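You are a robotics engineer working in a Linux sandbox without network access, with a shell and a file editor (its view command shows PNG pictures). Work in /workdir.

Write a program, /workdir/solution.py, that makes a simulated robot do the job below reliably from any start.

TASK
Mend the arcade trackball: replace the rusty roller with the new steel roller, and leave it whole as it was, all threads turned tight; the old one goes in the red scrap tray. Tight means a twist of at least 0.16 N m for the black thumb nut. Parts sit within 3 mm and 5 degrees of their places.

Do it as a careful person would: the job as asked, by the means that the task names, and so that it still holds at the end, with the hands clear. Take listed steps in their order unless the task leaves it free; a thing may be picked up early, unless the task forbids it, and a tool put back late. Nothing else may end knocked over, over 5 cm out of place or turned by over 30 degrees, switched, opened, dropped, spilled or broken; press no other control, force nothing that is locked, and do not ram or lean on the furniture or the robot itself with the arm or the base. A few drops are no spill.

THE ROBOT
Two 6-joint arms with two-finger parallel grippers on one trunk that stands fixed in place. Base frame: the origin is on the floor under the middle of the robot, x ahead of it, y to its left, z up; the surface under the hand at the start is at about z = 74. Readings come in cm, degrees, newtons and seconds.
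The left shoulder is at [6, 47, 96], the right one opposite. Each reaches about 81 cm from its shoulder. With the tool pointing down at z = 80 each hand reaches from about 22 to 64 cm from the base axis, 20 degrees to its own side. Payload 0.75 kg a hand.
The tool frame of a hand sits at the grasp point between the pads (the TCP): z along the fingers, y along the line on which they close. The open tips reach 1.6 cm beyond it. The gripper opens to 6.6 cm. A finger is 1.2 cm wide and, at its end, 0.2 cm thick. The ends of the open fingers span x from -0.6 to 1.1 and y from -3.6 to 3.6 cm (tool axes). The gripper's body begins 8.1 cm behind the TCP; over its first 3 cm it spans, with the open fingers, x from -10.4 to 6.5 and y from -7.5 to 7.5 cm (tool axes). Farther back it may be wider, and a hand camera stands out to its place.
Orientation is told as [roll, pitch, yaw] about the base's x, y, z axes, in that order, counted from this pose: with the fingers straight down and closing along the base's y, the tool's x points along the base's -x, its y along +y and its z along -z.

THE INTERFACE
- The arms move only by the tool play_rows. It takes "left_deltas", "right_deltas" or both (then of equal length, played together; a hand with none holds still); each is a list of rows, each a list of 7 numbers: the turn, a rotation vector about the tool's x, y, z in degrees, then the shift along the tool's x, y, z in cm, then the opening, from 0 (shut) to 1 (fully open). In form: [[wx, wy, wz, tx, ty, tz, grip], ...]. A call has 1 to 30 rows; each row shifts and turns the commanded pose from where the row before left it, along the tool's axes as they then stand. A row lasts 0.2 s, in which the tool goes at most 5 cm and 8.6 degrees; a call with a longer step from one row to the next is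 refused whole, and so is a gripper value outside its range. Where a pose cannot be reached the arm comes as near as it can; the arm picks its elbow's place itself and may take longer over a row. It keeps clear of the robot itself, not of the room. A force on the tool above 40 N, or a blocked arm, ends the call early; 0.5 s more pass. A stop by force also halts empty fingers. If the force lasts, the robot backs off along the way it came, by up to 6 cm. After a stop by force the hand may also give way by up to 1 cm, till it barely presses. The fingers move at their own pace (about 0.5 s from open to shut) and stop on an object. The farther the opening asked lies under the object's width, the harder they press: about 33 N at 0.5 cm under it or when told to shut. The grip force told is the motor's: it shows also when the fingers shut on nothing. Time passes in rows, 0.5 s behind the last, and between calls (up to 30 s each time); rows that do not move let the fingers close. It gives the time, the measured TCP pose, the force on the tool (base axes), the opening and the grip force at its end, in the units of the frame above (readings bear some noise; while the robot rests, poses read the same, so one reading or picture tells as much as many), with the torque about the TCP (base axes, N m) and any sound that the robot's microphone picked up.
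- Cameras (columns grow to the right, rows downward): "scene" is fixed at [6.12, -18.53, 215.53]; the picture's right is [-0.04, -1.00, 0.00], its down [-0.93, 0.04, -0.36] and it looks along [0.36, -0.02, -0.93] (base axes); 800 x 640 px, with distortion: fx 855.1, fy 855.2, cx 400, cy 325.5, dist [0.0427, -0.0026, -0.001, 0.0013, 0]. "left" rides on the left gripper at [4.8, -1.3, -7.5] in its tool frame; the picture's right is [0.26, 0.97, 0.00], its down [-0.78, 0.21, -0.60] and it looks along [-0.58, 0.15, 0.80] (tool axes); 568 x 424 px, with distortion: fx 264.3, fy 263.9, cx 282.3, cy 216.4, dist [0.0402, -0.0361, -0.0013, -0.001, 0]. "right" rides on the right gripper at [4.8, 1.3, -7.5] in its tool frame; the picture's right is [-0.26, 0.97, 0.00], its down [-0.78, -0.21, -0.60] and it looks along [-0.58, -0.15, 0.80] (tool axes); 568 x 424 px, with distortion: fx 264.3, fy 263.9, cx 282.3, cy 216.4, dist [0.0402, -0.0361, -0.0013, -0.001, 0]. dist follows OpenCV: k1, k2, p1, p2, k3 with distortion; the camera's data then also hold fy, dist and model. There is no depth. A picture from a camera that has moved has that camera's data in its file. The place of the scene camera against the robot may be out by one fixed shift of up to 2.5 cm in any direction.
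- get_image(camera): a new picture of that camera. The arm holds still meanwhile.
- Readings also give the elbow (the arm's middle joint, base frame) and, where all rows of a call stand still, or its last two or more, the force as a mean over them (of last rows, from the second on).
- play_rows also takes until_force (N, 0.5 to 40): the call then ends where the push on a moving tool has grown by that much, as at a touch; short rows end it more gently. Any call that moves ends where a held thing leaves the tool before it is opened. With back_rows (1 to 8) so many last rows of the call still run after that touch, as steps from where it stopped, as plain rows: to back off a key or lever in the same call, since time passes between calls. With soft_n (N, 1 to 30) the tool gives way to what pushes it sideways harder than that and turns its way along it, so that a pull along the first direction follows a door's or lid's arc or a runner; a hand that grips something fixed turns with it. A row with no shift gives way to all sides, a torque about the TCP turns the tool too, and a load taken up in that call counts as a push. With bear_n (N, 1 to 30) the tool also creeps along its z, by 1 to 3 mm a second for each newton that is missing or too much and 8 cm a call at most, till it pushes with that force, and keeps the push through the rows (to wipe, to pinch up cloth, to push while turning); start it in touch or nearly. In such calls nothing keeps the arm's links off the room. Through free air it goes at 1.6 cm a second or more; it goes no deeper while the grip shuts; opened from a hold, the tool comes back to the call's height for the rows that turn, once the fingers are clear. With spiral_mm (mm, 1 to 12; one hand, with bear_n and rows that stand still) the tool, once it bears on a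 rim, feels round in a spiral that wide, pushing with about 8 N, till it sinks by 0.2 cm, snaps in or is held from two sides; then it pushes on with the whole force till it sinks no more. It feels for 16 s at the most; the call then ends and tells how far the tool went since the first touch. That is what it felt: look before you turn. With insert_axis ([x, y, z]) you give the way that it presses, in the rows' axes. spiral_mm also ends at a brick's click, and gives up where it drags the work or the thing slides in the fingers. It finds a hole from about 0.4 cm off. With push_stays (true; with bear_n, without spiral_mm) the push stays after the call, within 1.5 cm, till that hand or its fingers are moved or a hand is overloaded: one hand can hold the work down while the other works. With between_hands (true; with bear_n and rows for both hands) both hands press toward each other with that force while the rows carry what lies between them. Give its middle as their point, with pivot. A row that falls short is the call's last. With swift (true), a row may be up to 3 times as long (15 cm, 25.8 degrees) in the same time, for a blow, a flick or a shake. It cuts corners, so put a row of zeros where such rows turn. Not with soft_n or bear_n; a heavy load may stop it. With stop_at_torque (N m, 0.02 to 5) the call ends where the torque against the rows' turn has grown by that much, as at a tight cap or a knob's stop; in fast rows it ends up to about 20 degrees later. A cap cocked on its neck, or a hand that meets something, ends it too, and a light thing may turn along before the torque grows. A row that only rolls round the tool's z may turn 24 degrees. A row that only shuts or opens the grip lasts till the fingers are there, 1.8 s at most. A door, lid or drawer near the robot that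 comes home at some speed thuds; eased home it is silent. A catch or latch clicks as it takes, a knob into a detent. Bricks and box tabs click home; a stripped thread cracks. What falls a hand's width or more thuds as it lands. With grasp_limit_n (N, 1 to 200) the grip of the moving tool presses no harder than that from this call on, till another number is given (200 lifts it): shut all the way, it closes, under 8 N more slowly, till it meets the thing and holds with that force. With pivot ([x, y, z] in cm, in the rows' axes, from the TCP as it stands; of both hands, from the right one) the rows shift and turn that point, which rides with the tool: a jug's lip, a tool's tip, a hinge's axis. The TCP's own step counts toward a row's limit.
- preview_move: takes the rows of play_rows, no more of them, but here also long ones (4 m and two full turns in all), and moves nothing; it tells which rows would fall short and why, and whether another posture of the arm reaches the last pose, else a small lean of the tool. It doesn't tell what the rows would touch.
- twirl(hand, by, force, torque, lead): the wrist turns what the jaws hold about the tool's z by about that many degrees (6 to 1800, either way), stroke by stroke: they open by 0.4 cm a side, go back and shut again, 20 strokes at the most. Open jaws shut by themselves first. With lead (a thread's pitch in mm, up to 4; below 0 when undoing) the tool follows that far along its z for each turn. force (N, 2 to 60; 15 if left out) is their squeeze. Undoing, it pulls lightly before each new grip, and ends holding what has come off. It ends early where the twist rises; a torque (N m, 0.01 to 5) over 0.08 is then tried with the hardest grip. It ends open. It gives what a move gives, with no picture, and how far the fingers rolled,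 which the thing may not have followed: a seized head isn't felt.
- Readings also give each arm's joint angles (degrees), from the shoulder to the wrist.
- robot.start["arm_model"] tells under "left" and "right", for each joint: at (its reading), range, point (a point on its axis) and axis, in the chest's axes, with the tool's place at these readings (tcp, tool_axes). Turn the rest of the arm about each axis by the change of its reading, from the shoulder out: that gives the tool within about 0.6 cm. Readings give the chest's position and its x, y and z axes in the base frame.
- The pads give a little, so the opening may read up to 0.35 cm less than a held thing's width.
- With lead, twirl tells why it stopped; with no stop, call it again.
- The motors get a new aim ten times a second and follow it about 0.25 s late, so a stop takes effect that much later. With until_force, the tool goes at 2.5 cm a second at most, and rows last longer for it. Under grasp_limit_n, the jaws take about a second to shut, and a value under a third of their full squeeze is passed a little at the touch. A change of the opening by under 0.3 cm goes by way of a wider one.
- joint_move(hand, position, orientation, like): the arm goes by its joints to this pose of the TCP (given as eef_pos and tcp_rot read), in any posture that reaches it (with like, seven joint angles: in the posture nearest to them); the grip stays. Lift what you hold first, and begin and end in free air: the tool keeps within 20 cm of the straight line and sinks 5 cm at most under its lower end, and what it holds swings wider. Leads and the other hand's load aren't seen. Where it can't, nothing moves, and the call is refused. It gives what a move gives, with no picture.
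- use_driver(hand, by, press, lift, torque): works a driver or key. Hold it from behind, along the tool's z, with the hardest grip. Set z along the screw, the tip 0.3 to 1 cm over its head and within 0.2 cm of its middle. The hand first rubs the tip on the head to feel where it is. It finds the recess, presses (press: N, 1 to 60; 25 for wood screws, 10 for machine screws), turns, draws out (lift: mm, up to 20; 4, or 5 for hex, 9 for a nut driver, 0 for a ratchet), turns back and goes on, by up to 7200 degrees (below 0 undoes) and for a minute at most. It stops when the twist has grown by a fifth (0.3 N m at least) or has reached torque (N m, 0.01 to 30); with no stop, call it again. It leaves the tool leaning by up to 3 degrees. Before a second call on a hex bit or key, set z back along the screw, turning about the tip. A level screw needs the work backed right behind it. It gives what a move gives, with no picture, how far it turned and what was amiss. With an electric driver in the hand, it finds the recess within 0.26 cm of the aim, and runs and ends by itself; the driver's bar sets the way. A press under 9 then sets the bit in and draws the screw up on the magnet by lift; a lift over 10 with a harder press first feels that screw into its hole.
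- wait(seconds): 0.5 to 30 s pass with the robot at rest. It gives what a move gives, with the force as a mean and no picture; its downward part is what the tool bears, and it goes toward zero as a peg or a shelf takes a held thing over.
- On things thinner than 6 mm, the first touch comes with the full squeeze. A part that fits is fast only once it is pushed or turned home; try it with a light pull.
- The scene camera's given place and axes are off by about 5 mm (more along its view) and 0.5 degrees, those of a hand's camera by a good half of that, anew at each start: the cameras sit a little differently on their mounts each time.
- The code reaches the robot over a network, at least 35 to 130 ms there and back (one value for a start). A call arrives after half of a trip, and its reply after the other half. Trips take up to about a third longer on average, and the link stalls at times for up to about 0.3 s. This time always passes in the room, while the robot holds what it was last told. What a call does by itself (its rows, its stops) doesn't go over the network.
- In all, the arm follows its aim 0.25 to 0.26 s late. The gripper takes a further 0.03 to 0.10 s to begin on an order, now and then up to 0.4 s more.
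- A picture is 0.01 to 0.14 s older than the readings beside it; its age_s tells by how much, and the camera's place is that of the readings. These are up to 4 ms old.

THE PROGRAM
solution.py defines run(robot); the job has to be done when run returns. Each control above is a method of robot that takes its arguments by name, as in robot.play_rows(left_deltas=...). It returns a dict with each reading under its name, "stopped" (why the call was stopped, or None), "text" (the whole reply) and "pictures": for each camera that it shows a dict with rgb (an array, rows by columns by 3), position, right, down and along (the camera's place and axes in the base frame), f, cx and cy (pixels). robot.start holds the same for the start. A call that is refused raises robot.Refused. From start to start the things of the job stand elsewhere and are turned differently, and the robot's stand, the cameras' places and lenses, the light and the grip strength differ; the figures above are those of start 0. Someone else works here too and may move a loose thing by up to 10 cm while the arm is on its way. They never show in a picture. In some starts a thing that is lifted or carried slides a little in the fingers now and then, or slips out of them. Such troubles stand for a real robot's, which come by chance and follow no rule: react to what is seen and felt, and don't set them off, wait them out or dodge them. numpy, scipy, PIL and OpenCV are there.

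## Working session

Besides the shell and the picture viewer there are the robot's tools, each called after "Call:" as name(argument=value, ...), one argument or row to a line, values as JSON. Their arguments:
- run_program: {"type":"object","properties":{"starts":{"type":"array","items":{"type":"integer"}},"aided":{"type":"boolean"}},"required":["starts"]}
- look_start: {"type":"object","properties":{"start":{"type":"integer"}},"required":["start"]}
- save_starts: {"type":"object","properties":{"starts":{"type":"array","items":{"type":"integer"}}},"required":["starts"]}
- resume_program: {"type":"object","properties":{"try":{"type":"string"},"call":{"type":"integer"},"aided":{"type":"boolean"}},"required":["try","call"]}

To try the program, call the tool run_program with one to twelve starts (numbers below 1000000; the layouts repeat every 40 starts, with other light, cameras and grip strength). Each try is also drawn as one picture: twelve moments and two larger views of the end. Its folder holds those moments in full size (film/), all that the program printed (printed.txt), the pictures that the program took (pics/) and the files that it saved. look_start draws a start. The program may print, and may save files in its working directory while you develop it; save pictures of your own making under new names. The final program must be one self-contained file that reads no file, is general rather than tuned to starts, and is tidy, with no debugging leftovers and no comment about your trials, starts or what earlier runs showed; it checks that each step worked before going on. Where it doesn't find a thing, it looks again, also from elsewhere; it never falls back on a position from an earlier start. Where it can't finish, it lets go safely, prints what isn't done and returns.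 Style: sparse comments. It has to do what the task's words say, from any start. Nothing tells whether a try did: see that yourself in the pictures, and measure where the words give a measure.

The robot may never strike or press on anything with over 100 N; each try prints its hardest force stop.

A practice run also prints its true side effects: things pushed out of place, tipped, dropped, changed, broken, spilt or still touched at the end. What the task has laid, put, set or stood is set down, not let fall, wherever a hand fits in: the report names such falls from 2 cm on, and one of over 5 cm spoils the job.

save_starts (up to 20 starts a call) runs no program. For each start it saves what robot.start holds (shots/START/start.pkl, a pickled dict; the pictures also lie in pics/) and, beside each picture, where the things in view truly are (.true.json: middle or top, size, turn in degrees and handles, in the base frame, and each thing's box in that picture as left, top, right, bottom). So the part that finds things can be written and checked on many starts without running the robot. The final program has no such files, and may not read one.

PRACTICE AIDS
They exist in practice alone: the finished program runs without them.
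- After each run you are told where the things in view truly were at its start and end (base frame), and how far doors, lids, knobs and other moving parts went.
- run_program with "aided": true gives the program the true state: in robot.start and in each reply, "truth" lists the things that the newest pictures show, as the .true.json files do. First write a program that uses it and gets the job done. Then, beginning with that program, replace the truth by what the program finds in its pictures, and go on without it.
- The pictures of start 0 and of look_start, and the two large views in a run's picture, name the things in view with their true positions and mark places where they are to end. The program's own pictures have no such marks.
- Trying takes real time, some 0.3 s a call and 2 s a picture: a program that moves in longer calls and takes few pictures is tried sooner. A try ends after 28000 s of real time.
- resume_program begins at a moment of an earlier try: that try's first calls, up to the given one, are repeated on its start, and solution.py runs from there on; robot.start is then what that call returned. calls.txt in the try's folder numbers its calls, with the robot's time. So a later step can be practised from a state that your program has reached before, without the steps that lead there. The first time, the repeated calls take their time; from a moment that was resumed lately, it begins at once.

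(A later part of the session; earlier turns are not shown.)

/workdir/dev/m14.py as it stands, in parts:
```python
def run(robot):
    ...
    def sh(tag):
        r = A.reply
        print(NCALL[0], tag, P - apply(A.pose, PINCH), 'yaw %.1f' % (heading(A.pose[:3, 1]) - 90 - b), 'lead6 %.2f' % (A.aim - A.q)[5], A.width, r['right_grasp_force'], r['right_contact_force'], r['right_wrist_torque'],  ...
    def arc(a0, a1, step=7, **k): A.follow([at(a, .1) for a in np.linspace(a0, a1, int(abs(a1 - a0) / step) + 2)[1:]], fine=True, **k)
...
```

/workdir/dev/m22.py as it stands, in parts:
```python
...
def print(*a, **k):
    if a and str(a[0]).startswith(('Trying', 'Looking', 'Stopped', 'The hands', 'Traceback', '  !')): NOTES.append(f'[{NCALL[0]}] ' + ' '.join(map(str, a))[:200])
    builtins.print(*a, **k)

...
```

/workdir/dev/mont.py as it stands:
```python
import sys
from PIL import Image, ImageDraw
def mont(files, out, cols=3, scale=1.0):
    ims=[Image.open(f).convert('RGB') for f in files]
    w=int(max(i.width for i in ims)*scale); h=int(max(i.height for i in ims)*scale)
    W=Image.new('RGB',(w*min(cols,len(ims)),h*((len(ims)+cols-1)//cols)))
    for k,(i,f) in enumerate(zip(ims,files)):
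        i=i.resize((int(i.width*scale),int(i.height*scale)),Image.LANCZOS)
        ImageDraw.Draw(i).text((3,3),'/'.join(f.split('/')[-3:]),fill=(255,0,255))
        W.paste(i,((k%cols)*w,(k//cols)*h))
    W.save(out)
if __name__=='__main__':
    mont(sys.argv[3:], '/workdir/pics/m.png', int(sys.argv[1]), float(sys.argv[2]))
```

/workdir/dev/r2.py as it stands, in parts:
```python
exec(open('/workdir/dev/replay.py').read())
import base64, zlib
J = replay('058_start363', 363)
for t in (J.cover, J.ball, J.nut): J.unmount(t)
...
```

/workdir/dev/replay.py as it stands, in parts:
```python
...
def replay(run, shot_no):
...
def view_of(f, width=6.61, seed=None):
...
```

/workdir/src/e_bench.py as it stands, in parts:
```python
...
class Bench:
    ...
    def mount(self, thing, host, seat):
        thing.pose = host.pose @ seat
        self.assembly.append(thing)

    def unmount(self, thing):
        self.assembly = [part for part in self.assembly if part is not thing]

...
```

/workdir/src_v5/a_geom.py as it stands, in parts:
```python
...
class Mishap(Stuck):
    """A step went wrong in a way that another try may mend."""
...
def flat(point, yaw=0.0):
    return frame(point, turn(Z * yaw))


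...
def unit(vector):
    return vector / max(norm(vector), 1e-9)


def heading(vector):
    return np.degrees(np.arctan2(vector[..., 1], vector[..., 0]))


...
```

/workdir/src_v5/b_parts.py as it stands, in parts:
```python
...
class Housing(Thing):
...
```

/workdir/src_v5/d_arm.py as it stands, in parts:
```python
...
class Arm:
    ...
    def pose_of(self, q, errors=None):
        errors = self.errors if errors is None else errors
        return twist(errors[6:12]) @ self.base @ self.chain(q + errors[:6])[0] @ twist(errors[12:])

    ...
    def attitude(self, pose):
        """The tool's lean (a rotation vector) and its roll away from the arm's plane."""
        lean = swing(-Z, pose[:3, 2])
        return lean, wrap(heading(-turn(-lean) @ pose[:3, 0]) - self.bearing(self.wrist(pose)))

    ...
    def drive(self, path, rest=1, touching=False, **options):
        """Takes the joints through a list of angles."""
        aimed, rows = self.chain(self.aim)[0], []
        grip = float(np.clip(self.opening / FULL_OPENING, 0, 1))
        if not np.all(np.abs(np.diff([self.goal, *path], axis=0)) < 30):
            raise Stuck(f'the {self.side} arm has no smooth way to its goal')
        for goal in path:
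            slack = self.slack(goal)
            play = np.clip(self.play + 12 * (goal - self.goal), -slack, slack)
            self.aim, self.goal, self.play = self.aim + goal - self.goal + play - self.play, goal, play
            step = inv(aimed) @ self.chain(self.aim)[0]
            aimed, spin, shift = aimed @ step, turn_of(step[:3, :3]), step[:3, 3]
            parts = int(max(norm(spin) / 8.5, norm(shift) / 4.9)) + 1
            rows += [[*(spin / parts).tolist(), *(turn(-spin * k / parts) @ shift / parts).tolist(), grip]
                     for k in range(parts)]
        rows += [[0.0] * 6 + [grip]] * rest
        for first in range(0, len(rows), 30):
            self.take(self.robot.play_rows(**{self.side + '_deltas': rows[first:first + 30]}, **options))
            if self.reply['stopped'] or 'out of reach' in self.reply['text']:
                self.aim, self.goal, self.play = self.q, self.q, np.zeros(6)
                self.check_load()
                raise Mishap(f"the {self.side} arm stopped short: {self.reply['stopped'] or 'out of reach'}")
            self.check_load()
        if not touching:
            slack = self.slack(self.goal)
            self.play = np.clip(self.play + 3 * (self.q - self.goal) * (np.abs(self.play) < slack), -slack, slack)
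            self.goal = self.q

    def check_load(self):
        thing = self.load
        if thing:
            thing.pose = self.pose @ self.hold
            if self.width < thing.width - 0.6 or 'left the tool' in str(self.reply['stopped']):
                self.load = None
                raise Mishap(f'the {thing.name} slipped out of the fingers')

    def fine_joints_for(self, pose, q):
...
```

```bash
cd /workdir && cat > dev/r3.py <<'EOF'
exec(open('/workdir/dev/replay.py').read())
J = replay('058_start363', 363)
arm = J.right
prev = None
for f in FILES:
    if 'right' not in f: continue
    v = view_of(f); P = arm.pose_of(v.q)
    n = int(v.i.split('_')[0])
    ray = P[:3, :3] @ unit(np.array([2.2, 0, 1.6]) - arm.mount[:3, 3])
    lean, roll = arm.attitude(P)
    if n > 90: print(n, 'tcp', P[:3, 3], 'lean', lean[:2], 'yaw %.1f' % heading(-P[:3, 0]), 'aimed@19.35', v.T[:3, 3] + ray * 19.35, '@18', v.T[:3, 3] + ray * 18)
    if n > 760: break
EOF
python3 dev/r3.py; grep -l "slipped" runs/*/printed.txt; grep -h -B1 -A1 "left the tool" runs/*/printed.txt | cut -c1-420 | head -20
```

```text
93 tcp [  7.41 -17.36   5.24] lean [-0.52  1.13] yaw 96.7 aimed@19.35 [  8.45 -16.59  -5.53] @18 [  8.34 -17.01  -4.25]
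97 tcp [  9.02 -17.64   6.78] lean [-0.19 -0.06] yaw 27.2 aimed@19.35 [ 10.28 -18.55  -3.95] @18 [  9.83 -18.57  -2.68]
100 tcp [  9.82 -18.27   6.75] lean [0.07 0.13] yaw -43.3 aimed@19.35 [  9.39 -19.73  -3.98] @18 [  9.23 -19.31  -2.71]
104 tcp [-10.35 -19.2    7.2 ] lean [ 0.36 -0.54] yaw 107.5 aimed@19.35 [ -9.17 -18.05  -3.51] @18 [ -9.24 -18.5   -2.24]
107 tcp [-10.22 -18.54   6.39] lean [-0.41  0.32] yaw 38.5 aimed@19.35 [ -8.88 -19.23  -4.35] @18 [ -9.31 -19.32  -3.07]
111 tcp [ -8.9  -19.18   6.57] lean [0.07 0.17] yaw -32.3 aimed@19.35 [ -9.05 -20.69  -4.17] @18 [ -9.29 -20.31  -2.89]
114 tcp [-10.48 -18.35   9.85] lean [ 0.35 -0.79] yaw 37.6 aimed@19.35 [ -8.95 -18.92  -0.87] @18 [ -9.4  -19.03   0.4 ]
118 tcp [ 4.42 -1.26 12.71] lean [ 10.07 -10.41] yaw 43.9 aimed@19.35 [7.78 0.11 2.5 ] @18 [ 7.14 -0.24  3.63]
125 tcp [ 5.21 -0.39 10.19] lean [ 11.06 -11.49] yaw 43.9 aimed@19.35 [8.77 1.15 0.07] @18 [8.1  0.78 1.18]
171 tcp [ 4.62 -1.09 13.83] lean [ 11.31 -11.76] yaw 44.1 aimed@19.35 [8.22 0.5  3.73] @18 [7.55 0.12 4.83]
179 tcp [ 5.21 -0.44 10.37] lean [ 10.58 -11.17] yaw 43.5 aimed@19.35 [8.7  1.01 0.21] @18 [8.04 0.65 1.33]
222 tcp [ 4.66 -1.15 13.78] lean [ 11.32 -11.63] yaw 44.0 aimed@19.35 [8.24 0.44 3.67] @18 [7.57 0.06 4.78]
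232 tcp [ 5.25 -0.41 10.51] lean [ 10.77 -11.46] yaw 43.8 aimed@19.35 [8.79 1.08 0.37] @18 [8.13 0.71 1.49]
280 tcp [ 4.6  -1.2  13.77] lean [ 10.84 -11.56] yaw 43.3 aimed@19.35 [8.16 0.29 3.64] @18 [ 7.49 -0.08  4.76]
292 tcp [ 5.29 -0.38 10.66] lean [ 10.79 -11.54] yaw 43.7 aimed@19.35 [8.85 1.11 0.53] @18 [8.18 0.74 1.64]
336 tcp [ 4.65 -1.16 14.16] lean [ 10.96 -11.67] yaw 43.6 aimed@19.35 [8.23 0.36 4.04] @18 [ 7.56 -0.02  5.15]
346 tcp [ 5.29 -0.37 10.75] lean [ 10.88 -11.41] yaw 43.7 aimed@19.35 [8.83 1.13 0.62] @18 [8.17 0.76 1.73]
389 tcp [-11.1  -18.93  10.  ] lean [ 0.35 -0.47] yaw 38.1 aimed@19.35 [ -9.62 -19.49  -0.72] @18 [-10.07 -19.6    0.55]
392 tcp [ 4.7  -1.15 13.31] lean [ 10.51 -10.97] yaw 43.3 aimed@19.35 [8.15 0.28 3.14] @18 [ 7.5  -0.08  4.26]
402 tcp [ 5.31 -0.41 10.84] lean [ 10.93 -11.47] yaw 43.9 aimed@19.35 [8.86 1.11 0.71] @18 [8.19 0.73 1.83]
427 tcp [ 5.63 -0.14  9.33] lean [17.46 -4.89] yaw 75.2 aimed@19.35 [ 8.    3.38 -0.64] @18 [7.61 2.67 0.44]
430 tcp [ 5.61 -0.15  9.84] lean [17.21 -4.6 ] yaw 75.4 aimed@19.35 [ 7.93  3.33 -0.16] @18 [7.55 2.63 0.93]
433 tcp [  5.03 -11.     6.59] lean [ 11.28 -14.99] yaw 36.2 aimed@19.35 [ 9.12 -9.62 -3.35] @18 [ 8.38 -9.94 -2.28]
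436 tcp [  4.88 -11.07   3.59] lean [ 11.24 -14.95] yaw 36.4 aimed@19.35 [ 8.97 -9.69 -6.35] @18 [  8.23 -10.01  -5.27]
447 tcp [  4.24 -10.59   6.66] lean [-0.24  0.04] yaw 105.0 aimed@19.35 [ 5.36 -9.6  -4.08] @18 [  5.28 -10.04  -2.8 ]
450 tcp [ 4.53 -9.96  8.42] lean [-0.25  0.07] yaw 36.1 aimed@19.35 [  5.89 -10.68  -2.31] @18 [  5.45 -10.76  -1.04]
453 tcp [  5.64 -10.48   8.62] lean [0.07 0.04] yaw -34.7 aimed@19.35 [  5.45 -11.98  -2.12] @18 [  5.22 -11.6   -0.84]
456 tcp [-10.78 -18.64   9.79] lean [ 0.35 -0.34] yaw 37.2 aimed@19.35 [ -9.34 -19.22  -0.94] @18 [ -9.78 -19.32   0.33]
459 tcp [  3.73 -10.01   9.68] lean [-0.5   0.47] yaw 35.9 aimed@19.35 [  5.   -10.78  -1.06] @18 [  4.57 -10.86   0.22]
462 tcp [ 1.14 -4.2  13.4 ] lean [-0.21  0.33] yaw -0.2 aimed@19.35 [ 1.78 -5.58  2.67] @18 [ 1.38 -5.39  3.94]
466 tcp [ 1.12 -4.19 10.29] lean [-0.19  0.27] yaw -0.3 aimed@19.35 [ 1.77 -5.58 -0.44] @18 [ 1.37 -5.39  0.83]
477 tcp [  6.76 -29.37  22.93] lean [0.08 0.03] yaw 86.2 aimed@19.35 [  8.15 -28.74  12.2 ] @18 [  7.93 -29.13  13.47]
480 tcp [  7.43 -27.73  22.51] lean [ 0.05 -0.12] yaw 16.9 aimed@19.35 [  8.53 -28.8   11.77] @18 [  8.08 -28.74  13.05]
483 tcp [  9.36 -27.19  22.45] lean [ 0.01 -0.13] yaw -53.1 aimed@19.35 [  8.73 -28.57  11.71] @18 [  8.64 -28.13  12.99]
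486 tcp [  4.94 -27.81  16.33] lean [0.24 0.06] yaw 88.8 aimed@19.35 [  6.29 -27.09   5.6 ] @18 [  6.09 -27.49   6.87]
490 tcp [  6.01 -25.12  15.54] lean [ 0.06 -0.17] yaw 20.1 aimed@19.35 [  7.17 -26.13   4.81] @18 [  6.72 -26.1    6.09]
493 tcp [  8.26 -24.1   15.56] lean [-0.22  0.03] yaw -50.5 aimed@19.35 [  7.67 -25.54   4.83] @18 [  7.55 -25.1    6.1 ]
496 tcp [  7.55 -30.82   9.47] lean [3.17 0.58] yaw -0.9 aimed@19.35 [  8.12 -31.59  -1.32] @18 [  7.73 -31.46  -0.04]
504 tcp [  8.82 -30.58   6.49] lean [ 3.35 -0.14] yaw -0.4 aimed@19.35 [  9.54 -31.3   -4.3 ] @18 [  9.14 -31.18  -3.02]
514 tcp [  9.82 -34.07   7.92] lean [ 0.33 -0.75] yaw 0.1 aimed@19.35 [ 10.67 -35.36  -2.81] @18 [ 10.25 -35.18  -1.54]
526 tcp [ 10.   -34.23   5.89] lean [-0.21 -1.77] yaw -0.4 aimed@19.35 [ 11.03 -35.62  -4.81] @18 [ 10.58 -35.43  -3.55]
542 tcp [  8.39 -30.58  13.66] lean [-0.22 -0.62] yaw 84.7 aimed@19.35 [  9.92 -30.04   2.94] @18 [  9.68 -30.42   4.21]
545 tcp [  8.04 -28.75  14.24] lean [ 0.26 -0.67] yaw 15.5 aimed@19.35 [  9.21 -29.81   3.51] @18 [  8.75 -29.74   4.78]
548 tcp [  9.28 -28.69  12.46] lean [-0.22  0.91] yaw -54.9 aimed@19.35 [  8.41 -30.09   1.74] @18 [  8.35 -29.64   3.02]
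552 tcp [  8.66 -28.95  12.39] lean [-0.08  0.11] yaw 14.7 aimed@19.35 [  9.67 -30.09   1.66] @18 [  9.23 -30.01   2.93]
555 tcp [-11.15 -18.71  11.09] lean [ 0.19 -0.53] yaw 38.6 aimed@19.35 [ -9.66 -19.29   0.36] @18 [-10.11 -19.4    1.63]
558 tcp [  4.45 -10.74   7.61] lean [-0.41  0.25] yaw 35.4 aimed@19.35 [  5.76 -11.51  -3.12] @18 [  5.32 -11.58  -1.84]
561 tcp [ 0.77  0.61 10.3 ] lean [ 2.31 -2.67] yaw 49.7 aimed@19.35 [ 2.75  0.71 -0.36] @18 [2.29 0.47 0.89]
566 tcp [0.19 0.11 7.67] lean [ 3.61 -2.69] yaw 49.9 aimed@19.35 [ 2.17  0.46 -2.99] @18 [ 1.71  0.19 -1.75]
576 tcp [  7.64 -18.66   7.88] lean [ 2.65 -3.5 ] yaw 30.2 aimed@19.35 [  9.58 -18.97  -2.78] @18 [  9.06 -19.07  -1.54]
586 tcp [  9.2  -18.42   5.33] lean [ 2.08 -3.55] yaw 29.8 aimed@19.35 [ 11.14 -18.85  -5.33] @18 [ 10.62 -18.93  -4.09]
596 tcp [  8.54 -18.18  10.94] lean [ 0.3  -0.48] yaw 96.6 aimed@19.35 [  9.89 -17.26   0.22] @18 [  9.74 -17.7    1.49]
599 tcp [  9.21 -17.48  11.9 ] lean [ 0.61 -1.17] yaw 27.2 aimed@19.35 [ 10.68 -18.24   1.18] @18 [ 10.2  -18.27   2.45]
602 tcp [  9.05 -18.27   8.26] lean [-0.98  2.12] yaw -43.1 aimed@19.35 [  8.25 -19.92  -2.43] @18 [  8.13 -19.48  -1.15]
605 tcp [  8.46 -28.66  12.81] lean [ 0.31 -0.2 ] yaw 14.2 aimed@19.35 [  9.52 -29.74   2.08] @18 [  9.07 -29.66   3.35]
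608 tcp [  8.64 -17.97  11.99] lean [-0.12 -0.13] yaw 26.7 aimed@19.35 [  9.9  -18.88   1.26] @18 [  9.45 -18.89   2.54]
611 tcp [-11.8  -18.98  11.41] lean [ 0.18 -0.23] yaw 38.3 aimed@19.35 [-10.37 -19.57   0.68] @18 [-10.81 -19.68   1.96]
614 tcp [  4.7  -10.58   7.42] lean [-0.42  0.32] yaw 35.5 aimed@19.35 [  5.99 -11.34  -3.32] @18 [  5.56 -11.42  -2.04]
617 tcp [-0.05 -0.9  10.49] lean [-0.37 -0.26] yaw 117.0 aimed@19.35 [ 0.88  0.27 -0.25] @18 [ 0.9  -0.17  1.03]
621 tcp [-1.74 -0.07 10.66] lean [ 1.06 -1.14] yaw 47.3 aimed@19.35 [-0.05 -0.26 -0.05] @18 [-0.49 -0.46  1.22]
624 tcp [-0.51  1.17 10.81] lean [ 3.17 -2.97] yaw -23.0 aimed@19.35 [0.17 0.25 0.03] @18 [-0.2   0.51  1.3 ]
627 tcp [-3.05 -2.51  8.84] lean [ 4.85 -0.05] yaw 88.3 aimed@19.35 [-1.67 -0.94 -1.8 ] @18 [-1.87 -1.45 -0.56]
634 tcp [-2.44 -1.34  5.06] lean [4.52 0.13] yaw 90.1 aimed@19.35 [-1.12  0.21 -5.58] @18 [-1.3  -0.29 -4.34]
643 tcp [-10.85   4.09   4.52] lean [-0.07 -0.03] yaw 90.4 aimed@19.35 [-9.51  4.8  -6.21] @18 [-9.69  4.39 -4.94]
650 tcp [-11.01   4.5    2.33] lean [-0.94  0.08] yaw 90.0 aimed@19.35 [-9.68  5.03 -8.42] @18 [-9.86  4.65 -7.14]
725 tcp [  7.08 -31.01  11.89] lean [0.23 0.95] yaw 14.5 aimed@19.35 [  7.93 -32.1    1.14] @18 [  7.51 -32.02   2.42]
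728 tcp [  8.83 -17.8   12.05] lean [-0.45  0.08] yaw 26.9 aimed@19.35 [ 10.05 -18.76   1.32] @18 [  9.61 -18.77   2.59]
731 tcp [-11.6  -19.08  11.26] lean [ 0.09 -0.46] yaw 38.3 aimed@19.35 [-10.12 -19.68   0.53] @18 [-10.57 -19.79   1.8 ]
734 tcp [  4.6  -10.36   7.36] lean [-0.44  0.14] yaw 35.3 aimed@19.35 [  5.93 -11.13  -3.37] @18 [  5.49 -11.2   -2.1 ]
737 tcp [ 0.13 -0.89 10.66] lean [-0.32 -0.1 ] yaw 116.8 aimed@19.35 [ 1.03  0.29 -0.08] @18 [ 1.04 -0.15  1.19]
740 tcp [-1.99 -0.04 10.52] lean [ 1.1  -1.21] yaw 47.2 aimed@19.35 [-0.29 -0.24 -0.18] @18 [-0.73 -0.43  1.08]
743 tcp [-0.83  0.72 11.1 ] lean [ 4.37 -4.02] yaw -23.1 aimed@19.35 [0.05 0.03 0.31] @18 [-0.34  0.26  1.59]
746 tcp [-12.37 -21.04   8.2 ] lean [ 1.67 -0.69] yaw -77.2 aimed@19.35 [-13.4  -21.72  -2.57] @18 [-13.32 -21.32  -1.28]
758 tcp [ -9.55 -19.53   2.99] lean [-0.79 -0.06] yaw -75.8 aimed@19.35 [-10.67 -20.7   -7.73] @18 [-10.59 -20.24  -6.46]
775 tcp [-0.93 -2.23  4.22] lean [1.51 1.15] yaw 89.8 aimed@19.35 [ 0.2  -1.24 -6.51] @18 [ 0.04 -1.68 -5.25]
runs/032_start0/printed.txt
runs/038_start38/printed.txt
runs/044_start134/printed.txt
runs/045_start136/printed.txt
runs/045_start137/printed.txt
runs/045_start144/printed.txt
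runs/048_start149/printed.txt
runs/049_start209/printed.txt
runs/051_start294/printed.txt
runs/051_start317/printed.txt
runs/053_start311/printed.txt
runs/053_start312/printed.txt
runs/056_start356/printed.txt
runs/057_start346/printed.txt
runs/058_start361/printed.txt
runs/058_start363/printed.txt
new roller [35.0, -0.7, 77.6] y6.0 t7
  ! 78 ['stopped in row 8 (right hand): the held thing left the tool; the commanded pose is now the measured one']
--
524   picked rusty roller w1.28 F[-0.3, -0.4, -3.1] tz0.01 lean 0 roll 150
  ! 525 ['stopped in row 9 (left hand): the held thing left the tool; the commanded pose is now the measured one']
Trying again, because the rusty roller slipped out of the fingers.
--
832   inspect scrap tray 0.31 0.33 0.16 0.15 0.14 0.07 0.13 0.09 None
  ! 853 ['stopped in row 10 (right hand): the held thing left the tool; the commanded pose is now the measured one']
Trying again, because the rusty roller slipped out of the fingers.
--
[823] Trying again, because the right arm stopped short: out of reach.
[853]   ! 853 ['stopped in row 10 (right hand): the held thing left the tool; the commanded pose is now the measured one']
[853] Trying again, because the rusty roller slipped out of the fingers.
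--
618   picked rusty roller w1.29 F[-1.0, -0.3, -3.2] tz-0.01 lean 1 roll 156
  ! 619 ['stopped in row 23 (left hand): the held thing left the tool; the commanded pose is now the measured one']
Trying again, because the rusty roller slipped out of the fingers.
--
                                                                                                                                                                                                                                                                                                                                                                                                                                    
```

```bash
cd /workdir && python3 - <<'EOF'
import glob, os
def show(run, lo, hi):
    calls = [l.split() for l in open(f'runs/{run}/calls.txt')]
    pics = sorted((os.path.basename(f) for f in glob.glob(f'runs/{run}/pics/*.png') if not os.path.basename(f).startswith('000')), key=lambda f: int(f.split('_')[0]))
    it = iter(pics); t0 = 0; last = 0
    for n, t, _, name in calls:
        p = next(it) if name == 'get_image' else ''
        last = int(p.split('_')[0]) if p else last
        if lo <= last <= hi: print(f'{n}:{float(t) - t0:.1f}{" " + p if p else ""}', end=' | ')
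        t0 = float(t)
    print('\n')
show('058_start363', 466, 477)
for r in ('057_start352', '057_start357'):
    n = max(int(os.path.basename(f).split('_')[0]) for f in glob.glob(f'runs/{r}/pics/*.png'))
    print(r); print(open(f'runs/{r}/printed.txt').read()[-330:]); show(r, n - 125, n)
EOF
grep -h "out of reach" runs/*/printed.txt | grep '!' | cut -c1-400 | head
```

```text
416:0.1 466_right.png | 417:1.3 | 418:1.8 | 419:1.4 | 420:1.6 | 421:6.8 | 422:1.6 | 423:3.6 | 424:4.2 | 425:1.1 | 426:0.1 477_right.png | 427:3.2 | 428:1.0 | 

057_start352
t the new roller
Done: seat the ball
Done: seat the cover
The twist on the thumb nut reads 0.45 N m.
The twist on the thumb nut reads 0.45 N m.
Done: screw the thumb nut tight
Trying again, because the right arm stopped short: out of reach.
The trackball stands 0.10 cm from its place.
Done: slide the trackball back to its place

1264:0.1 1333_right.png | 1265:2.6 | 1266:1.0 | 1267:0.0 1336_right.png | 1268:1.4 | 1269:1.6 | 1270:1.2 | 1271:1.2 | 1272:1.2 | 1273:1.1 | 1274:1.2 | 1275:1.0 | 1276:0.1 1345_right.png | 1277:1.2 | 1278:1.8 | 1279:1.1 | 1280:1.2 | 1281:1.4 | 1282:1.2 | 1283:0.9 | 1284:1.4 | 1285:1.4 | 1286:1.4 | 1287:1.2 | 1288:1.1 | 1289:1.0 | 1290:1.0 | 1291:1.2 | 1292:1.2 | 1293:1.1 | 1294:1.2 | 1295:1.2 | 1296:1.6 | 1297:1.2 | 1298:1.8 | 1299:4.6 | 1300:1.1 | 1301:0.1 1371_right.png | 1302:3.4 | 1303:1.0 | 1304:0.0 1374_right.png | 1305:3.5 | 1306:0.9 | 1307:0.1 1377_right.png | 1308:2.5 | 1309:1.0 | 1310:0.0 1380_right.png | 1311:1.4 | 1312:1.6 | 1313:1.2 | 1314:1.2 | 1315:1.2 | 1316:1.1 | 1317:1.0 | 1318:0.1 1388_right.png | 1319:1.2 | 1320:1.8 | 1321:1.2 | 1322:1.2 | 1323:1.3 | 1324:1.2 | 1325:1.0 | 1326:1.4 | 1327:1.2 | 1328:1.1 | 1329:1.2 | 1330:1.0 | 1331:1.0 | 1332:0.9 | 1333:1.2 | 1334:2.2 | 1335:2.0 | 1336:4.8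 | 1337:1.0 | 1338:0.1 1408_right.png | 1339:3.4 | 1340:1.0 | 1341:0.0 1411_right.png | 1342:3.4 | 1343:1.0 | 1344:0.1 1414_right.png | 1345:2.4 | 1346:0.9 | 1347:0.1 1417_right.png | 1348:1.4 | 1349:1.6 | 1350:1.2 | 1351:1.2 | 1352:1.2 | 1353:1.2 | 1354:1.2 | 1355:0.9 | 1356:0.1 1426_right.png | 1357:1.2 | 1358:1.8 | 1359:1.2 | 1360:1.1 | 1361:1.2 | 1362:1.2 | 1363:1.2 | 1364:1.2 | 1365:1.3 | 1366:1.2 | 1367:1.4 | 1368:1.4 | 1369:1.2 | 1370:1.2 | 1371:0.9 | 1372:1.0 | 1373:1.0 | 1374:1.0 | 1375:1.8 | 1376:1.8 | 1377:4.7 | 1378:1.0 | 1379:0.1 1450_right.png | 1380:3.4 | 1381:1.0 | 1382:0.1 1453_right.png | 1383:3.4 | 1384:1.2 | 1385:0.0 1456_right.png | 1386:5.0 | 

057_start357
seat the cover
The twist on the thumb nut reads 0.35 N m.
The twist on the thumb nut reads 0.32 N m.
The twist on the thumb nut reads 0.39 N m.
Done: screw the thumb nut tight
Trying again, because the right arm stopped short: out of reach.
The trackball stands 0.14 cm from its place.
Done: slide the trackball back to its place

1184:0.1 1252_right.png | 1185:1.4 | 1186:1.7 | 1187:1.1 | 1188:1.0 | 1189:0.0 1257_right.png | 1190:1.2 | 1191:1.8 | 1192:1.2 | 1193:1.1 | 1194:1.2 | 1195:1.8 | 1196:1.1 | 1197:1.4 | 1198:0.9 | 1199:1.1 | 1200:0.9 | 1201:1.0 | 1202:1.0 | 1203:1.1 | 1204:1.0 | 1205:1.2 | 1206:1.2 | 1207:0.9 | 1208:1.0 | 1209:1.0 | 1210:1.0 | 1211:0.9 | 1212:1.0 | 1213:1.0 | 1214:0.9 | 1215:1.0 | 1216:0.9 | 1217:1.0 | 1218:1.0 | 1219:0.9 | 1220:1.4 | 1221:2.0 | 1222:1.6 | 1223:1.0 | 1224:0.0 1292_right.png | 1225:1.4 | 1226:1.6 | 1227:1.1 | 1228:1.2 | 1229:1.2 | 1230:0.9 | 1231:0.1 1300_right.png | 1232:1.2 | 1233:1.7 | 1234:1.4 | 1235:1.2 | 1236:1.1 | 1237:1.2 | 1238:1.1 | 1239:1.2 | 1240:1.8 | 1241:1.3 | 1242:1.0 | 1243:1.0 | 1244:0.9 | 1245:1.0 | 1246:0.9 | 1247:1.0 | 1248:1.4 | 1249:1.7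 | 1250:3.0 | 1251:1.0 | 1252:0.0 1321_right.png | 1253:3.4 | 1254:1.0 | 1255:0.0 1324_right.png | 1256:3.4 | 1257:1.0 | 1258:0.0 1327_right.png | 1259:2.3 | 1260:1.0 | 1261:0.0 1330_right.png | 1262:1.4 | 1263:1.8 | 1264:0.9 | 1265:0.1 1334_right.png | 1266:1.2 | 1267:1.7 | 1268:1.4 | 1269:1.1 | 1270:1.4 | 1271:1.4 | 1272:0.9 | 1273:1.4 | 1274:1.0 | 1275:1.1 | 1276:1.0 | 1277:0.9 | 1278:1.2 | 1279:1.1 | 1280:1.2 | 1281:1.2 | 1282:1.1 | 1283:1.8 | 1284:1.4 | 1285:1.8 | 1286:4.7 | 1287:1.0 | 1288:0.0 1357_right.png | 1289:3.2 | 1290:1.0 | 1291:0.0 1360_right.png | 1292:3.4 | 1293:0.9 | 1294:0.1 1363_right.png | 1295:5.0 | 

  ! 81 ['right hand out of reach, approached as far as the arm can: row 8 (row 8: joint 4, 6 at its end (1 is at the shoulder); short by 0.2 cm and 7.0 degrees)']
  ! 82 ['right hand out of reach, approached as far as the arm can: row 1 (row 1: joint 4, 6 at its end (1 is at the shoulder); short by 0.7 cm and 6.0 degrees)']
  ! 84 ['right hand out of reach, approached as far as the arm can: row 1 (row 1: joint 4, 6 at its end (1 is at the shoulder); short by 0.5 cm and 7.0 degrees)']
  ! 86 ["right hand out of reach, approached as far as the arm can: row 4 (row 4: the arm can't take that pose from this posture; short by 1.1 cm and 7.0 degrees)"]
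  ! 87 ['right hand out of reach, approached as far as the arm can: row 3 (row 3: joint 6 at its end (1 is at the shoulder); short by 1.3 cm and 2.0 degrees)']
  ! 89 ['right hand out of reach, approached as far as the arm can: row 5 (row 5: joint 4 at its end (1 is at the shoulder); short by 5.2 cm and 7.0 degrees)']
  ! 93 ['right hand out of reach, approached as far as the arm can: row 13 (row 13: joint 6 at its end (1 is at the shoulder); short by 2.1 cm and 5.0 degrees)']
  ! 94 ['right hand out of reach, approached as far as the arm can: row 3 (row 3: joint 5 at its end (1 is at the shoulder); short by 0.8 cm and 2.0 degrees)']
  ! 96 ['right hand out of reach, approached as far as the arm can: row 1 (row 1: joint 5 at its end (1 is at the shoulder); short by 2.2 cm and 8.0 degrees)']
  ! 98 ['right hand out of reach, approached as far as the arm can: row 1 (row 1: joint 5 at its end (1 is at the shoulder); short by 3.3 cm and 8.0 degrees)']
```

```bash
cd /workdir && cat > solution.py <<'EOF'
def run(robot):
    print('stopped:', robot.start.get('stopped'))
    print('\n'.join(l for l in robot.start['text'].split('\n') if not l.startswith(('left_', 'chest'))))
EOF
```

```text
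(no output)
```

Call:
resume_program(
  try="058_start363",
  call=421,
)

```text
start 363: the program ran to its end; ended at 711 s after 0 calls; force stops 0; side effects: none; picture: runs/061_start363/film.png
truly, at the start (base frame, cm): new steel roller middle [36.0, -23.1, 74.9], turned 103.0 degrees; large yellow ball middle [46.0, -4.0, 79.6], turned -90.0 degrees; cream trackball cover middle [46.8, -4.0, 80.7], turned -90.0 degrees; black thumb nut middle [51.6, -4.0, 82.0], turned -90.0 degrees; red scrap tray top [47.5, 27.0, 75.2], turned -90.0 degrees; arcade trackball housing middle [46.9, -4.0, 78.3], turned -90.0 degrees; blue work board middle [53.5, -4.0, 75.4], turned -90.0 degrees; red scrap tray middle [47.5, 27.0, 76.0], turned -90.0 degrees
truly, at the end (base frame, cm): new steel roller middle [36.0, -23.1, 74.9], turned 103.0 degrees; steel roller middle [47.9, -1.4, 77.1], turned 0.0 degrees; large yellow ball middle [46.1, -4.0, 79.6], turned -90.0 degrees; cream trackball cover middle [54.6, -30.1, 77.2], turned -90.0 degrees; black thumb nut middle [51.0, -14.9, 75.5], turned 101.0 degrees; rusty roller middle [43.6, -5.8, 77.1], turned -90.0 degrees; red scrap tray top [47.5, 27.0, 75.2], turned -90.0 degrees; trackball leaflet middle [83.7, -42.1, 87.3], turned -90.0 degrees; red trackball ball middle [45.6, 48.8, 76.4], turned 21.0 degrees; small white dish middle [45.6, 48.8, 75.0], turned 21.0 degrees; blue work board middle [53.5, -4.0, 75.4], turned -90.0 degrees; arcade trackball housing middle [47.0, -4.0, 78.3], turned -90.0 degrees; red scrap tray middle [47.5, 27.0, 76.0], turned -90.0 degrees
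stopped: None
time: 710.9
right_eef_pos: [55.65, -37.01, 88.08]
right_tcp_rot: [-3.6, 0.3, 1.7]
right_contact_force: [-4.8, -1.3, 0.7]
right_wrist_torque: [-0.03, -0.01, 0.01]
right_width: 0.0
right_grasp_force: 26.0
right_joint angles: [12.7, 35.7, 0.0, 71.5, -3.6, 73.9, 12.0]
right_elbow: [27.82, -42.11, 116.9]
right joints allow a turn about the tool's z of: [160.0, -180.0]
heard: thud
```

Call:
resume_program(
  try="057_start357",
  call=1283,
)

```text
start 357: the program ran to its end; ended at 1988 s after 0 calls; force stops 0; side effects: none; picture: runs/062_start357/film.png
truly, at the start (base frame, cm): new steel roller middle [35.1, -0.7, 74.9], turned 6.0 degrees; large yellow ball middle [46.0, -4.0, 79.6], turned -90.0 degrees; cream trackball cover middle [46.8, -4.0, 80.7], turned -90.0 degrees; black thumb nut middle [51.6, -4.0, 82.0], turned -90.0 degrees; red scrap tray top [47.5, 27.0, 75.2], turned -90.0 degrees; red scrap tray middle [47.5, 27.0, 76.0], turned -90.0 degrees; arcade trackball housing middle [46.9, -4.0, 78.3], turned -90.0 degrees; blue work board middle [53.5, -4.0, 75.4], turned -90.0 degrees; red trackball ball middle [48.6, 49.6, 76.4], turned 15.0 degrees; small white dish middle [48.6, 49.6, 75.0], turned 15.0 degrees
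truly, at the end (base frame, cm): new steel roller middle [43.4, -5.8, 77.1], turned -91.0 degrees; steel roller middle [47.9, -1.6, 77.1], turned -1.0 degrees; large yellow ball middle [46.0, -4.1, 79.6], turned -92.0 degrees; cream trackball cover middle [46.9, -4.1, 80.7], turned -90.0 degrees; black thumb nut middle [51.6, -4.2, 82.0], turned -68.0 degrees; red scrap tray top [47.5, 27.0, 75.2], turned -90.0 degrees; arcade trackball housing middle [46.9, -4.1, 78.3], turned -91.0 degrees; blue work board middle [53.5, -4.0, 75.4], turned -90.0 degrees; red scrap tray middle [47.5, 27.0, 76.0], turned -90.0 degrees; keypad leaflet middle [83.9, 1.0, 87.3], turned -90.0 degrees; red trackball ball middle [48.6, 49.6, 76.4], turned 15.0 degrees; small white dish middle [48.6, 49.6, 75.0], turned 15.0 degrees
stopped: None
time: 1987.8
right_eef_pos: [47.19, -8.56, 82.97]
right_tcp_rot: [-1.0, 1.7, -2.3]
right_contact_force: [-5.0, -4.9, -0.8]
right_mean force: [-4.7, -4.37, -1.56]
right_wrist_torque: [0.05, -0.08, 0.0]
right_width: 2.41
right_grasp_force: 0.1
right_joint angles: [42.8, 53.5, 0.0, 48.4, 0.5, 80.1, 45.0]
right_elbow: [26.32, -28.18, 109.1]
right hand out of reach, approached as far as the arm can: row 1 (row 1: the arm can't take that pose from this posture; short by 0.0 cm and 3.0 degrees)
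right joints allow a turn about the tool's z of: [130.0, -220.0]
```

```bash
cd /workdir && cp final_v2.py solution.py
```

```text
(no output)
```

```bash
cd /workdir && cp -r src src_v6 && python3 - <<'EOF'
p = 'src/d_arm.py'; s = open(p).read()
old = '''            if self.reply['stopped'] or 'out of reach' in self.reply['text']:
                self.aim, self.goal, self.play = self.q, self.q, np.zeros(6)
                self.check_load()
                raise Mishap(f"the {self.side} arm stopped short: {self.reply['stopped'] or 'out of reach'}")
            self.check_load()
'''
new = '''            trouble = self.trouble()
            if trouble:
                self.aim, self.goal, self.play = self.q, self.q, np.zeros(6)
                raise Mishap(trouble)
'''
assert old in s; s = s.replace(old, new)
old = '''    def check_load(self):
        thing = self.load
        if thing:
            thing.pose = self.pose @ self.hold
            if self.width < thing.width - 0.6 or 'left the tool' in str(self.reply['stopped']):
                self.load = None
                raise Mishap(f'the {thing.name} slipped out of the fingers')
'''
new = '''    def trouble(self):
        """Keeps track of the load, and tells what went wrong in the last call, if anything."""
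        thing, stopped = self.load, self.reply['stopped']
        if thing:
            thing.pose = self.pose @ self.hold
            if self.width < thing.width - 0.6 or 'left the tool' in str(stopped):
                self.load = None
                return f'the {thing.name} slipped out of the fingers'
        if stopped or 'out of reach' in self.reply['text']:
            return f"the {self.side} arm stopped short: {stopped or 'out of reach'}"
        return None
'''
assert old in s; s = s.replace(old, new); open(p, 'w').write(s)
EOF
grep -n "check_load" src/*.py; cat runs/*/printed.txt | grep -E "Trying again|Looking from|Stopped" | sed 's/^\[[0-9]*\] //' | cut -c1-110 | sort | uniq -c | sort -rn
cat > dev/r4.py <<'EOF'
exec(open('/workdir/dev/replay.py').read())
J = replay('058_start363', 363)
for t in (J.cover, J.ball, J.nut): J.unmount(t)
J.cover.pose = flat((9.05, -30, 2.7)); J.ball.pose = flat((9.1, -18.5, 3.1)); J.nut.pose = flat((5.1, -11.1, .7)); J.old.pose = flat((1.5, 31, 1.3), -90)
J.mount(J.sound, J.housing, Housing.roller_seats[1])
arm = J.right
for f in FILES:
    n = int(os.path.basename(f).split('_')[0])
    if n > 795 and 'right' in f:
        v = view_of(f); P = arm.pose_of(v.q); ray = P[:3, :3] @ unit(np.array([2.2, 0, 1.6]) - arm.mount[:3, 3])
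        print(n, 'yaw %.0f' % heading(-P[:3, 0]), '@15', v.T[:3, 3] + ray * 15, '@19.35', v.T[:3, 3] + ray * 19.35)
    elif n > 795: print(os.path.basename(f))
EOF
python3 dev/r4.py
```

```text
     25 Trying again, because the cover was dropped.
     21 Trying again, because the thumb nut was dropped.
     18 Trying again, because the ball was dropped.
     16 Trying again, because the right arm stopped short: out of reach.
     16 Stopped, because 12 tries failed. Not done: slide the trackball back to its place
     12 Stopped, because the cover was not found. Not done: take off the cover; take out the ball; put the rusty rolle
     11 Trying again, because the new roller was dropped.
     10 Trying again, because the rusty roller was dropped.
     10 Trying again, because the fingers missed the rusty roller.
      9 Trying again, because the cover is not where it was.
      8 Trying again, because the rusty roller slipped out of the fingers.
      7 Trying again, because the cover slipped out of the fingers.
      6 Trying again, because the new roller slipped out of the fingers.
      3 Trying again: the right arm stopped short: stopped in row 3 (right hand): the force on the tool passed its lim
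      3 Trying again, because the thumb nut is not where it was.
      3 Trying again, because the rusty roller is not where it was.
      3 Trying again, because the right arm stopped short: stopped in row 1 (right hand): the force on the tool passed
      3 Trying again, because the housing is not where it was.
      2 Trying again, because the fingers missed the new roller.
      2 Stopped, because the trackball is not in view. Not done: find the parts; take off the thumb nut; take off the 
      2 Stopped, because the rusty roller was not found. Not done: put the rusty roller in the scrap tray; seat the ne
      2 Stopped, because 7 tries with the rusty roller failed. Not done: put the rusty roller in the scrap tray; seat 
      2 Stopped, because 7 tries failed. Not done: put the rusty roller in the scrap tray; seat the new roller; seat t
      1 Trying again: the new roller is not where it was.
      1 Trying again, because the thumb nut slipped out of the fingers.
      1 Trying again, because the scrap tray is not where it was.
      1 Stopped, because the new roller was not found. Not done: seat the new roller; seat the ball; seat the cover; s
      1 Stopped, because the fingers missed the thumb nut. Not done: take off the thumb nut; take off the cover; take 
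      1 Stopped, because neither hand can take the new roller where it has to go. Not done: seat the new roller; seat 
801 yaw 105 @15 [ -1.54 -17.07   0.85] @19.35 [ -1.35 -15.67  -3.26]
804 yaw 39 @15 [ -3.92 -13.96   0.64] @19.35 [ -2.51 -13.6   -3.46]
808 yaw -31 @15 [ -3.77 -14.15   1.08] @19.35 [ -2.95 -15.37  -3.01]
811_scene.png
814 yaw 53 @15 [-12.12  -7.03  10.86] @19.35 [-11.26  -6.93   6.6 ]
817 yaw 42 @15 [ 0.73 -5.34 10.03] @19.35 [ 2.09 -4.95  5.92]
820 yaw 45 @15 [-15.67 -15.29  11.48] @19.35 [-14.81 -15.25   7.21]
823 yaw 34 @15 [  2.27 -13.36   9.39] @19.35 [  3.15 -13.48   5.13]
826 yaw 35 @15 [-15.98 -23.67  11.69] @19.35 [-15.12 -23.79   7.43]
829 yaw 25 @15 [  2.36 -22.2    8.92] @19.35 [  3.08 -22.51   4.65]
832 yaw 118 @15 [-12.12 -11.76   1.22] @19.35 [-12.18 -10.33  -2.89]
835 yaw 49 @15 [-11.51 -10.97  -0.34] @19.35 [-10.19 -10.41  -4.44]
838 yaw -22 @15 [-11.21 -10.42   0.12] @19.35 [-10.19 -11.44  -3.98]
841 yaw 87 @15 [ 12.09 -26.1    3.48] @19.35 [ 12.74 -24.78  -0.61]
844 yaw 18 @15 [ 12.3  -26.5    4.72] @19.35 [ 13.73 -26.67   0.61]
847 yaw -52 @15 [ 11.97 -26.59   4.81] @19.35 [ 12.29 -28.     0.7 ]
850 yaw 118 @15 [-11.66 -11.25   2.66] @19.35 [-11.69  -9.81  -1.45]
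854 yaw 49 @15 [-11.89 -10.87   0.99] @19.35 [-10.58 -10.27  -3.12]
857 yaw -22 @15 [-11.72 -10.72   0.44] @19.35 [-10.77 -11.79  -3.66]
860 yaw 118 @15 [-11.48 -10.29   2.55] @19.35 [-11.56  -8.86  -1.56]
863 yaw 49 @15 [-11.8  -10.83   2.93] @19.35 [-10.45 -10.2   -1.16]
866 yaw -22 @15 [-12.03 -10.87   1.52] @19.35 [-11.09 -11.95  -2.59]
869 yaw 86 @15 [ 12.97 -27.13   2.49] @19.35 [ 13.68 -25.82  -1.6 ]
872 yaw 17 @15 [ 13.07 -27.47   3.72] @19.35 [ 14.49 -27.67  -0.39]
875 yaw -53 @15 [ 12.71 -27.48   3.5 ] @19.35 [ 13.   -28.89  -0.6 ]
878 yaw 88 @15 [ 11.84 -26.14   6.24] @19.35 [ 12.53 -24.86   2.14]
881 yaw 19 @15 [ 11.55 -25.82   7.96] @19.35 [ 13.11 -25.91   3.9 ]
884 yaw -51 @15 [ 10.57 -26.07   4.09] @19.35 [ 10.79 -27.5   -0.01]
887_scene.png
890_left.png
893_left.png
897 yaw 46 @15 [-14.01 -16.08  11.2 ] @19.35 [-13.17 -16.08   6.93]
900 yaw 34 @15 [  2.37 -13.33   9.61] @19.35 [  3.29 -13.45   5.36]
903 yaw 8 @15 [-16.82 -37.2   11.99] @19.35 [-16.12 -37.63   7.71]
906 yaw 5 @15 [  2.52 -38.51   7.97] @19.35 [  3.11 -39.06   3.69]
909 yaw 83 @15 [  4.09 -33.1    4.39] @19.35 [  4.83 -31.89   0.27]
912 yaw 14 @15 [  4.14 -32.91   3.33] @19.35 [  5.57 -33.2   -0.77]
915 yaw -57 @15 [  4.65 -32.95   3.33] @19.35 [  4.84 -34.38  -0.77]
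919_left.png
922_left.png
925_left.png
930 yaw 117 @15 [ 2.13 -3.32  3.96] @19.35 [ 2.11 -1.91 -0.15]
933 yaw 48 @15 [-1.47 -0.62  4.22] @19.35 [-0.06  0.    0.15]
936 yaw -24 @15 [-1.27  0.84  4.06] @19.35 [ 0.01  0.09 -0.03]
939_scene.png
942_left.png
945_left.png
949 yaw 53 @15 [-7.23 -2.53  8.48] @19.35 [-6.39 -2.44  4.21]
952 yaw 42 @15 [ 2.67 -2.3   9.76] @19.35 [ 4.56 -1.42  5.95]
955 yaw 46 @15 [-10.61  -9.18  11.19] @19.35 [-9.77 -9.15  6.92]
958 yaw 36 @15 [ 5.06 -9.25  9.92] @19.35 [ 6.47 -8.98  5.81]
961 yaw 112 @15 [-10.22 -16.36   5.34] @19.35 [-10.12 -14.89   1.25]
964 yaw 43 @15 [ -8.63 -13.42   3.36] @19.35 [ -7.26 -12.98  -0.74]
967 yaw -27 @15 [ -8.04 -11.51   3.84] @19.35 [ -7.17 -12.66  -0.27]
```

```bash
cd /workdir && P=runs/058_start363/pics; python3 dev/mont.py 3 0.8 $P/919_left.png $P/922_left.png $P/925_left.png $P/961_right.png $P/964_right.png $P/967_right.png
```

```text
(no output)
```

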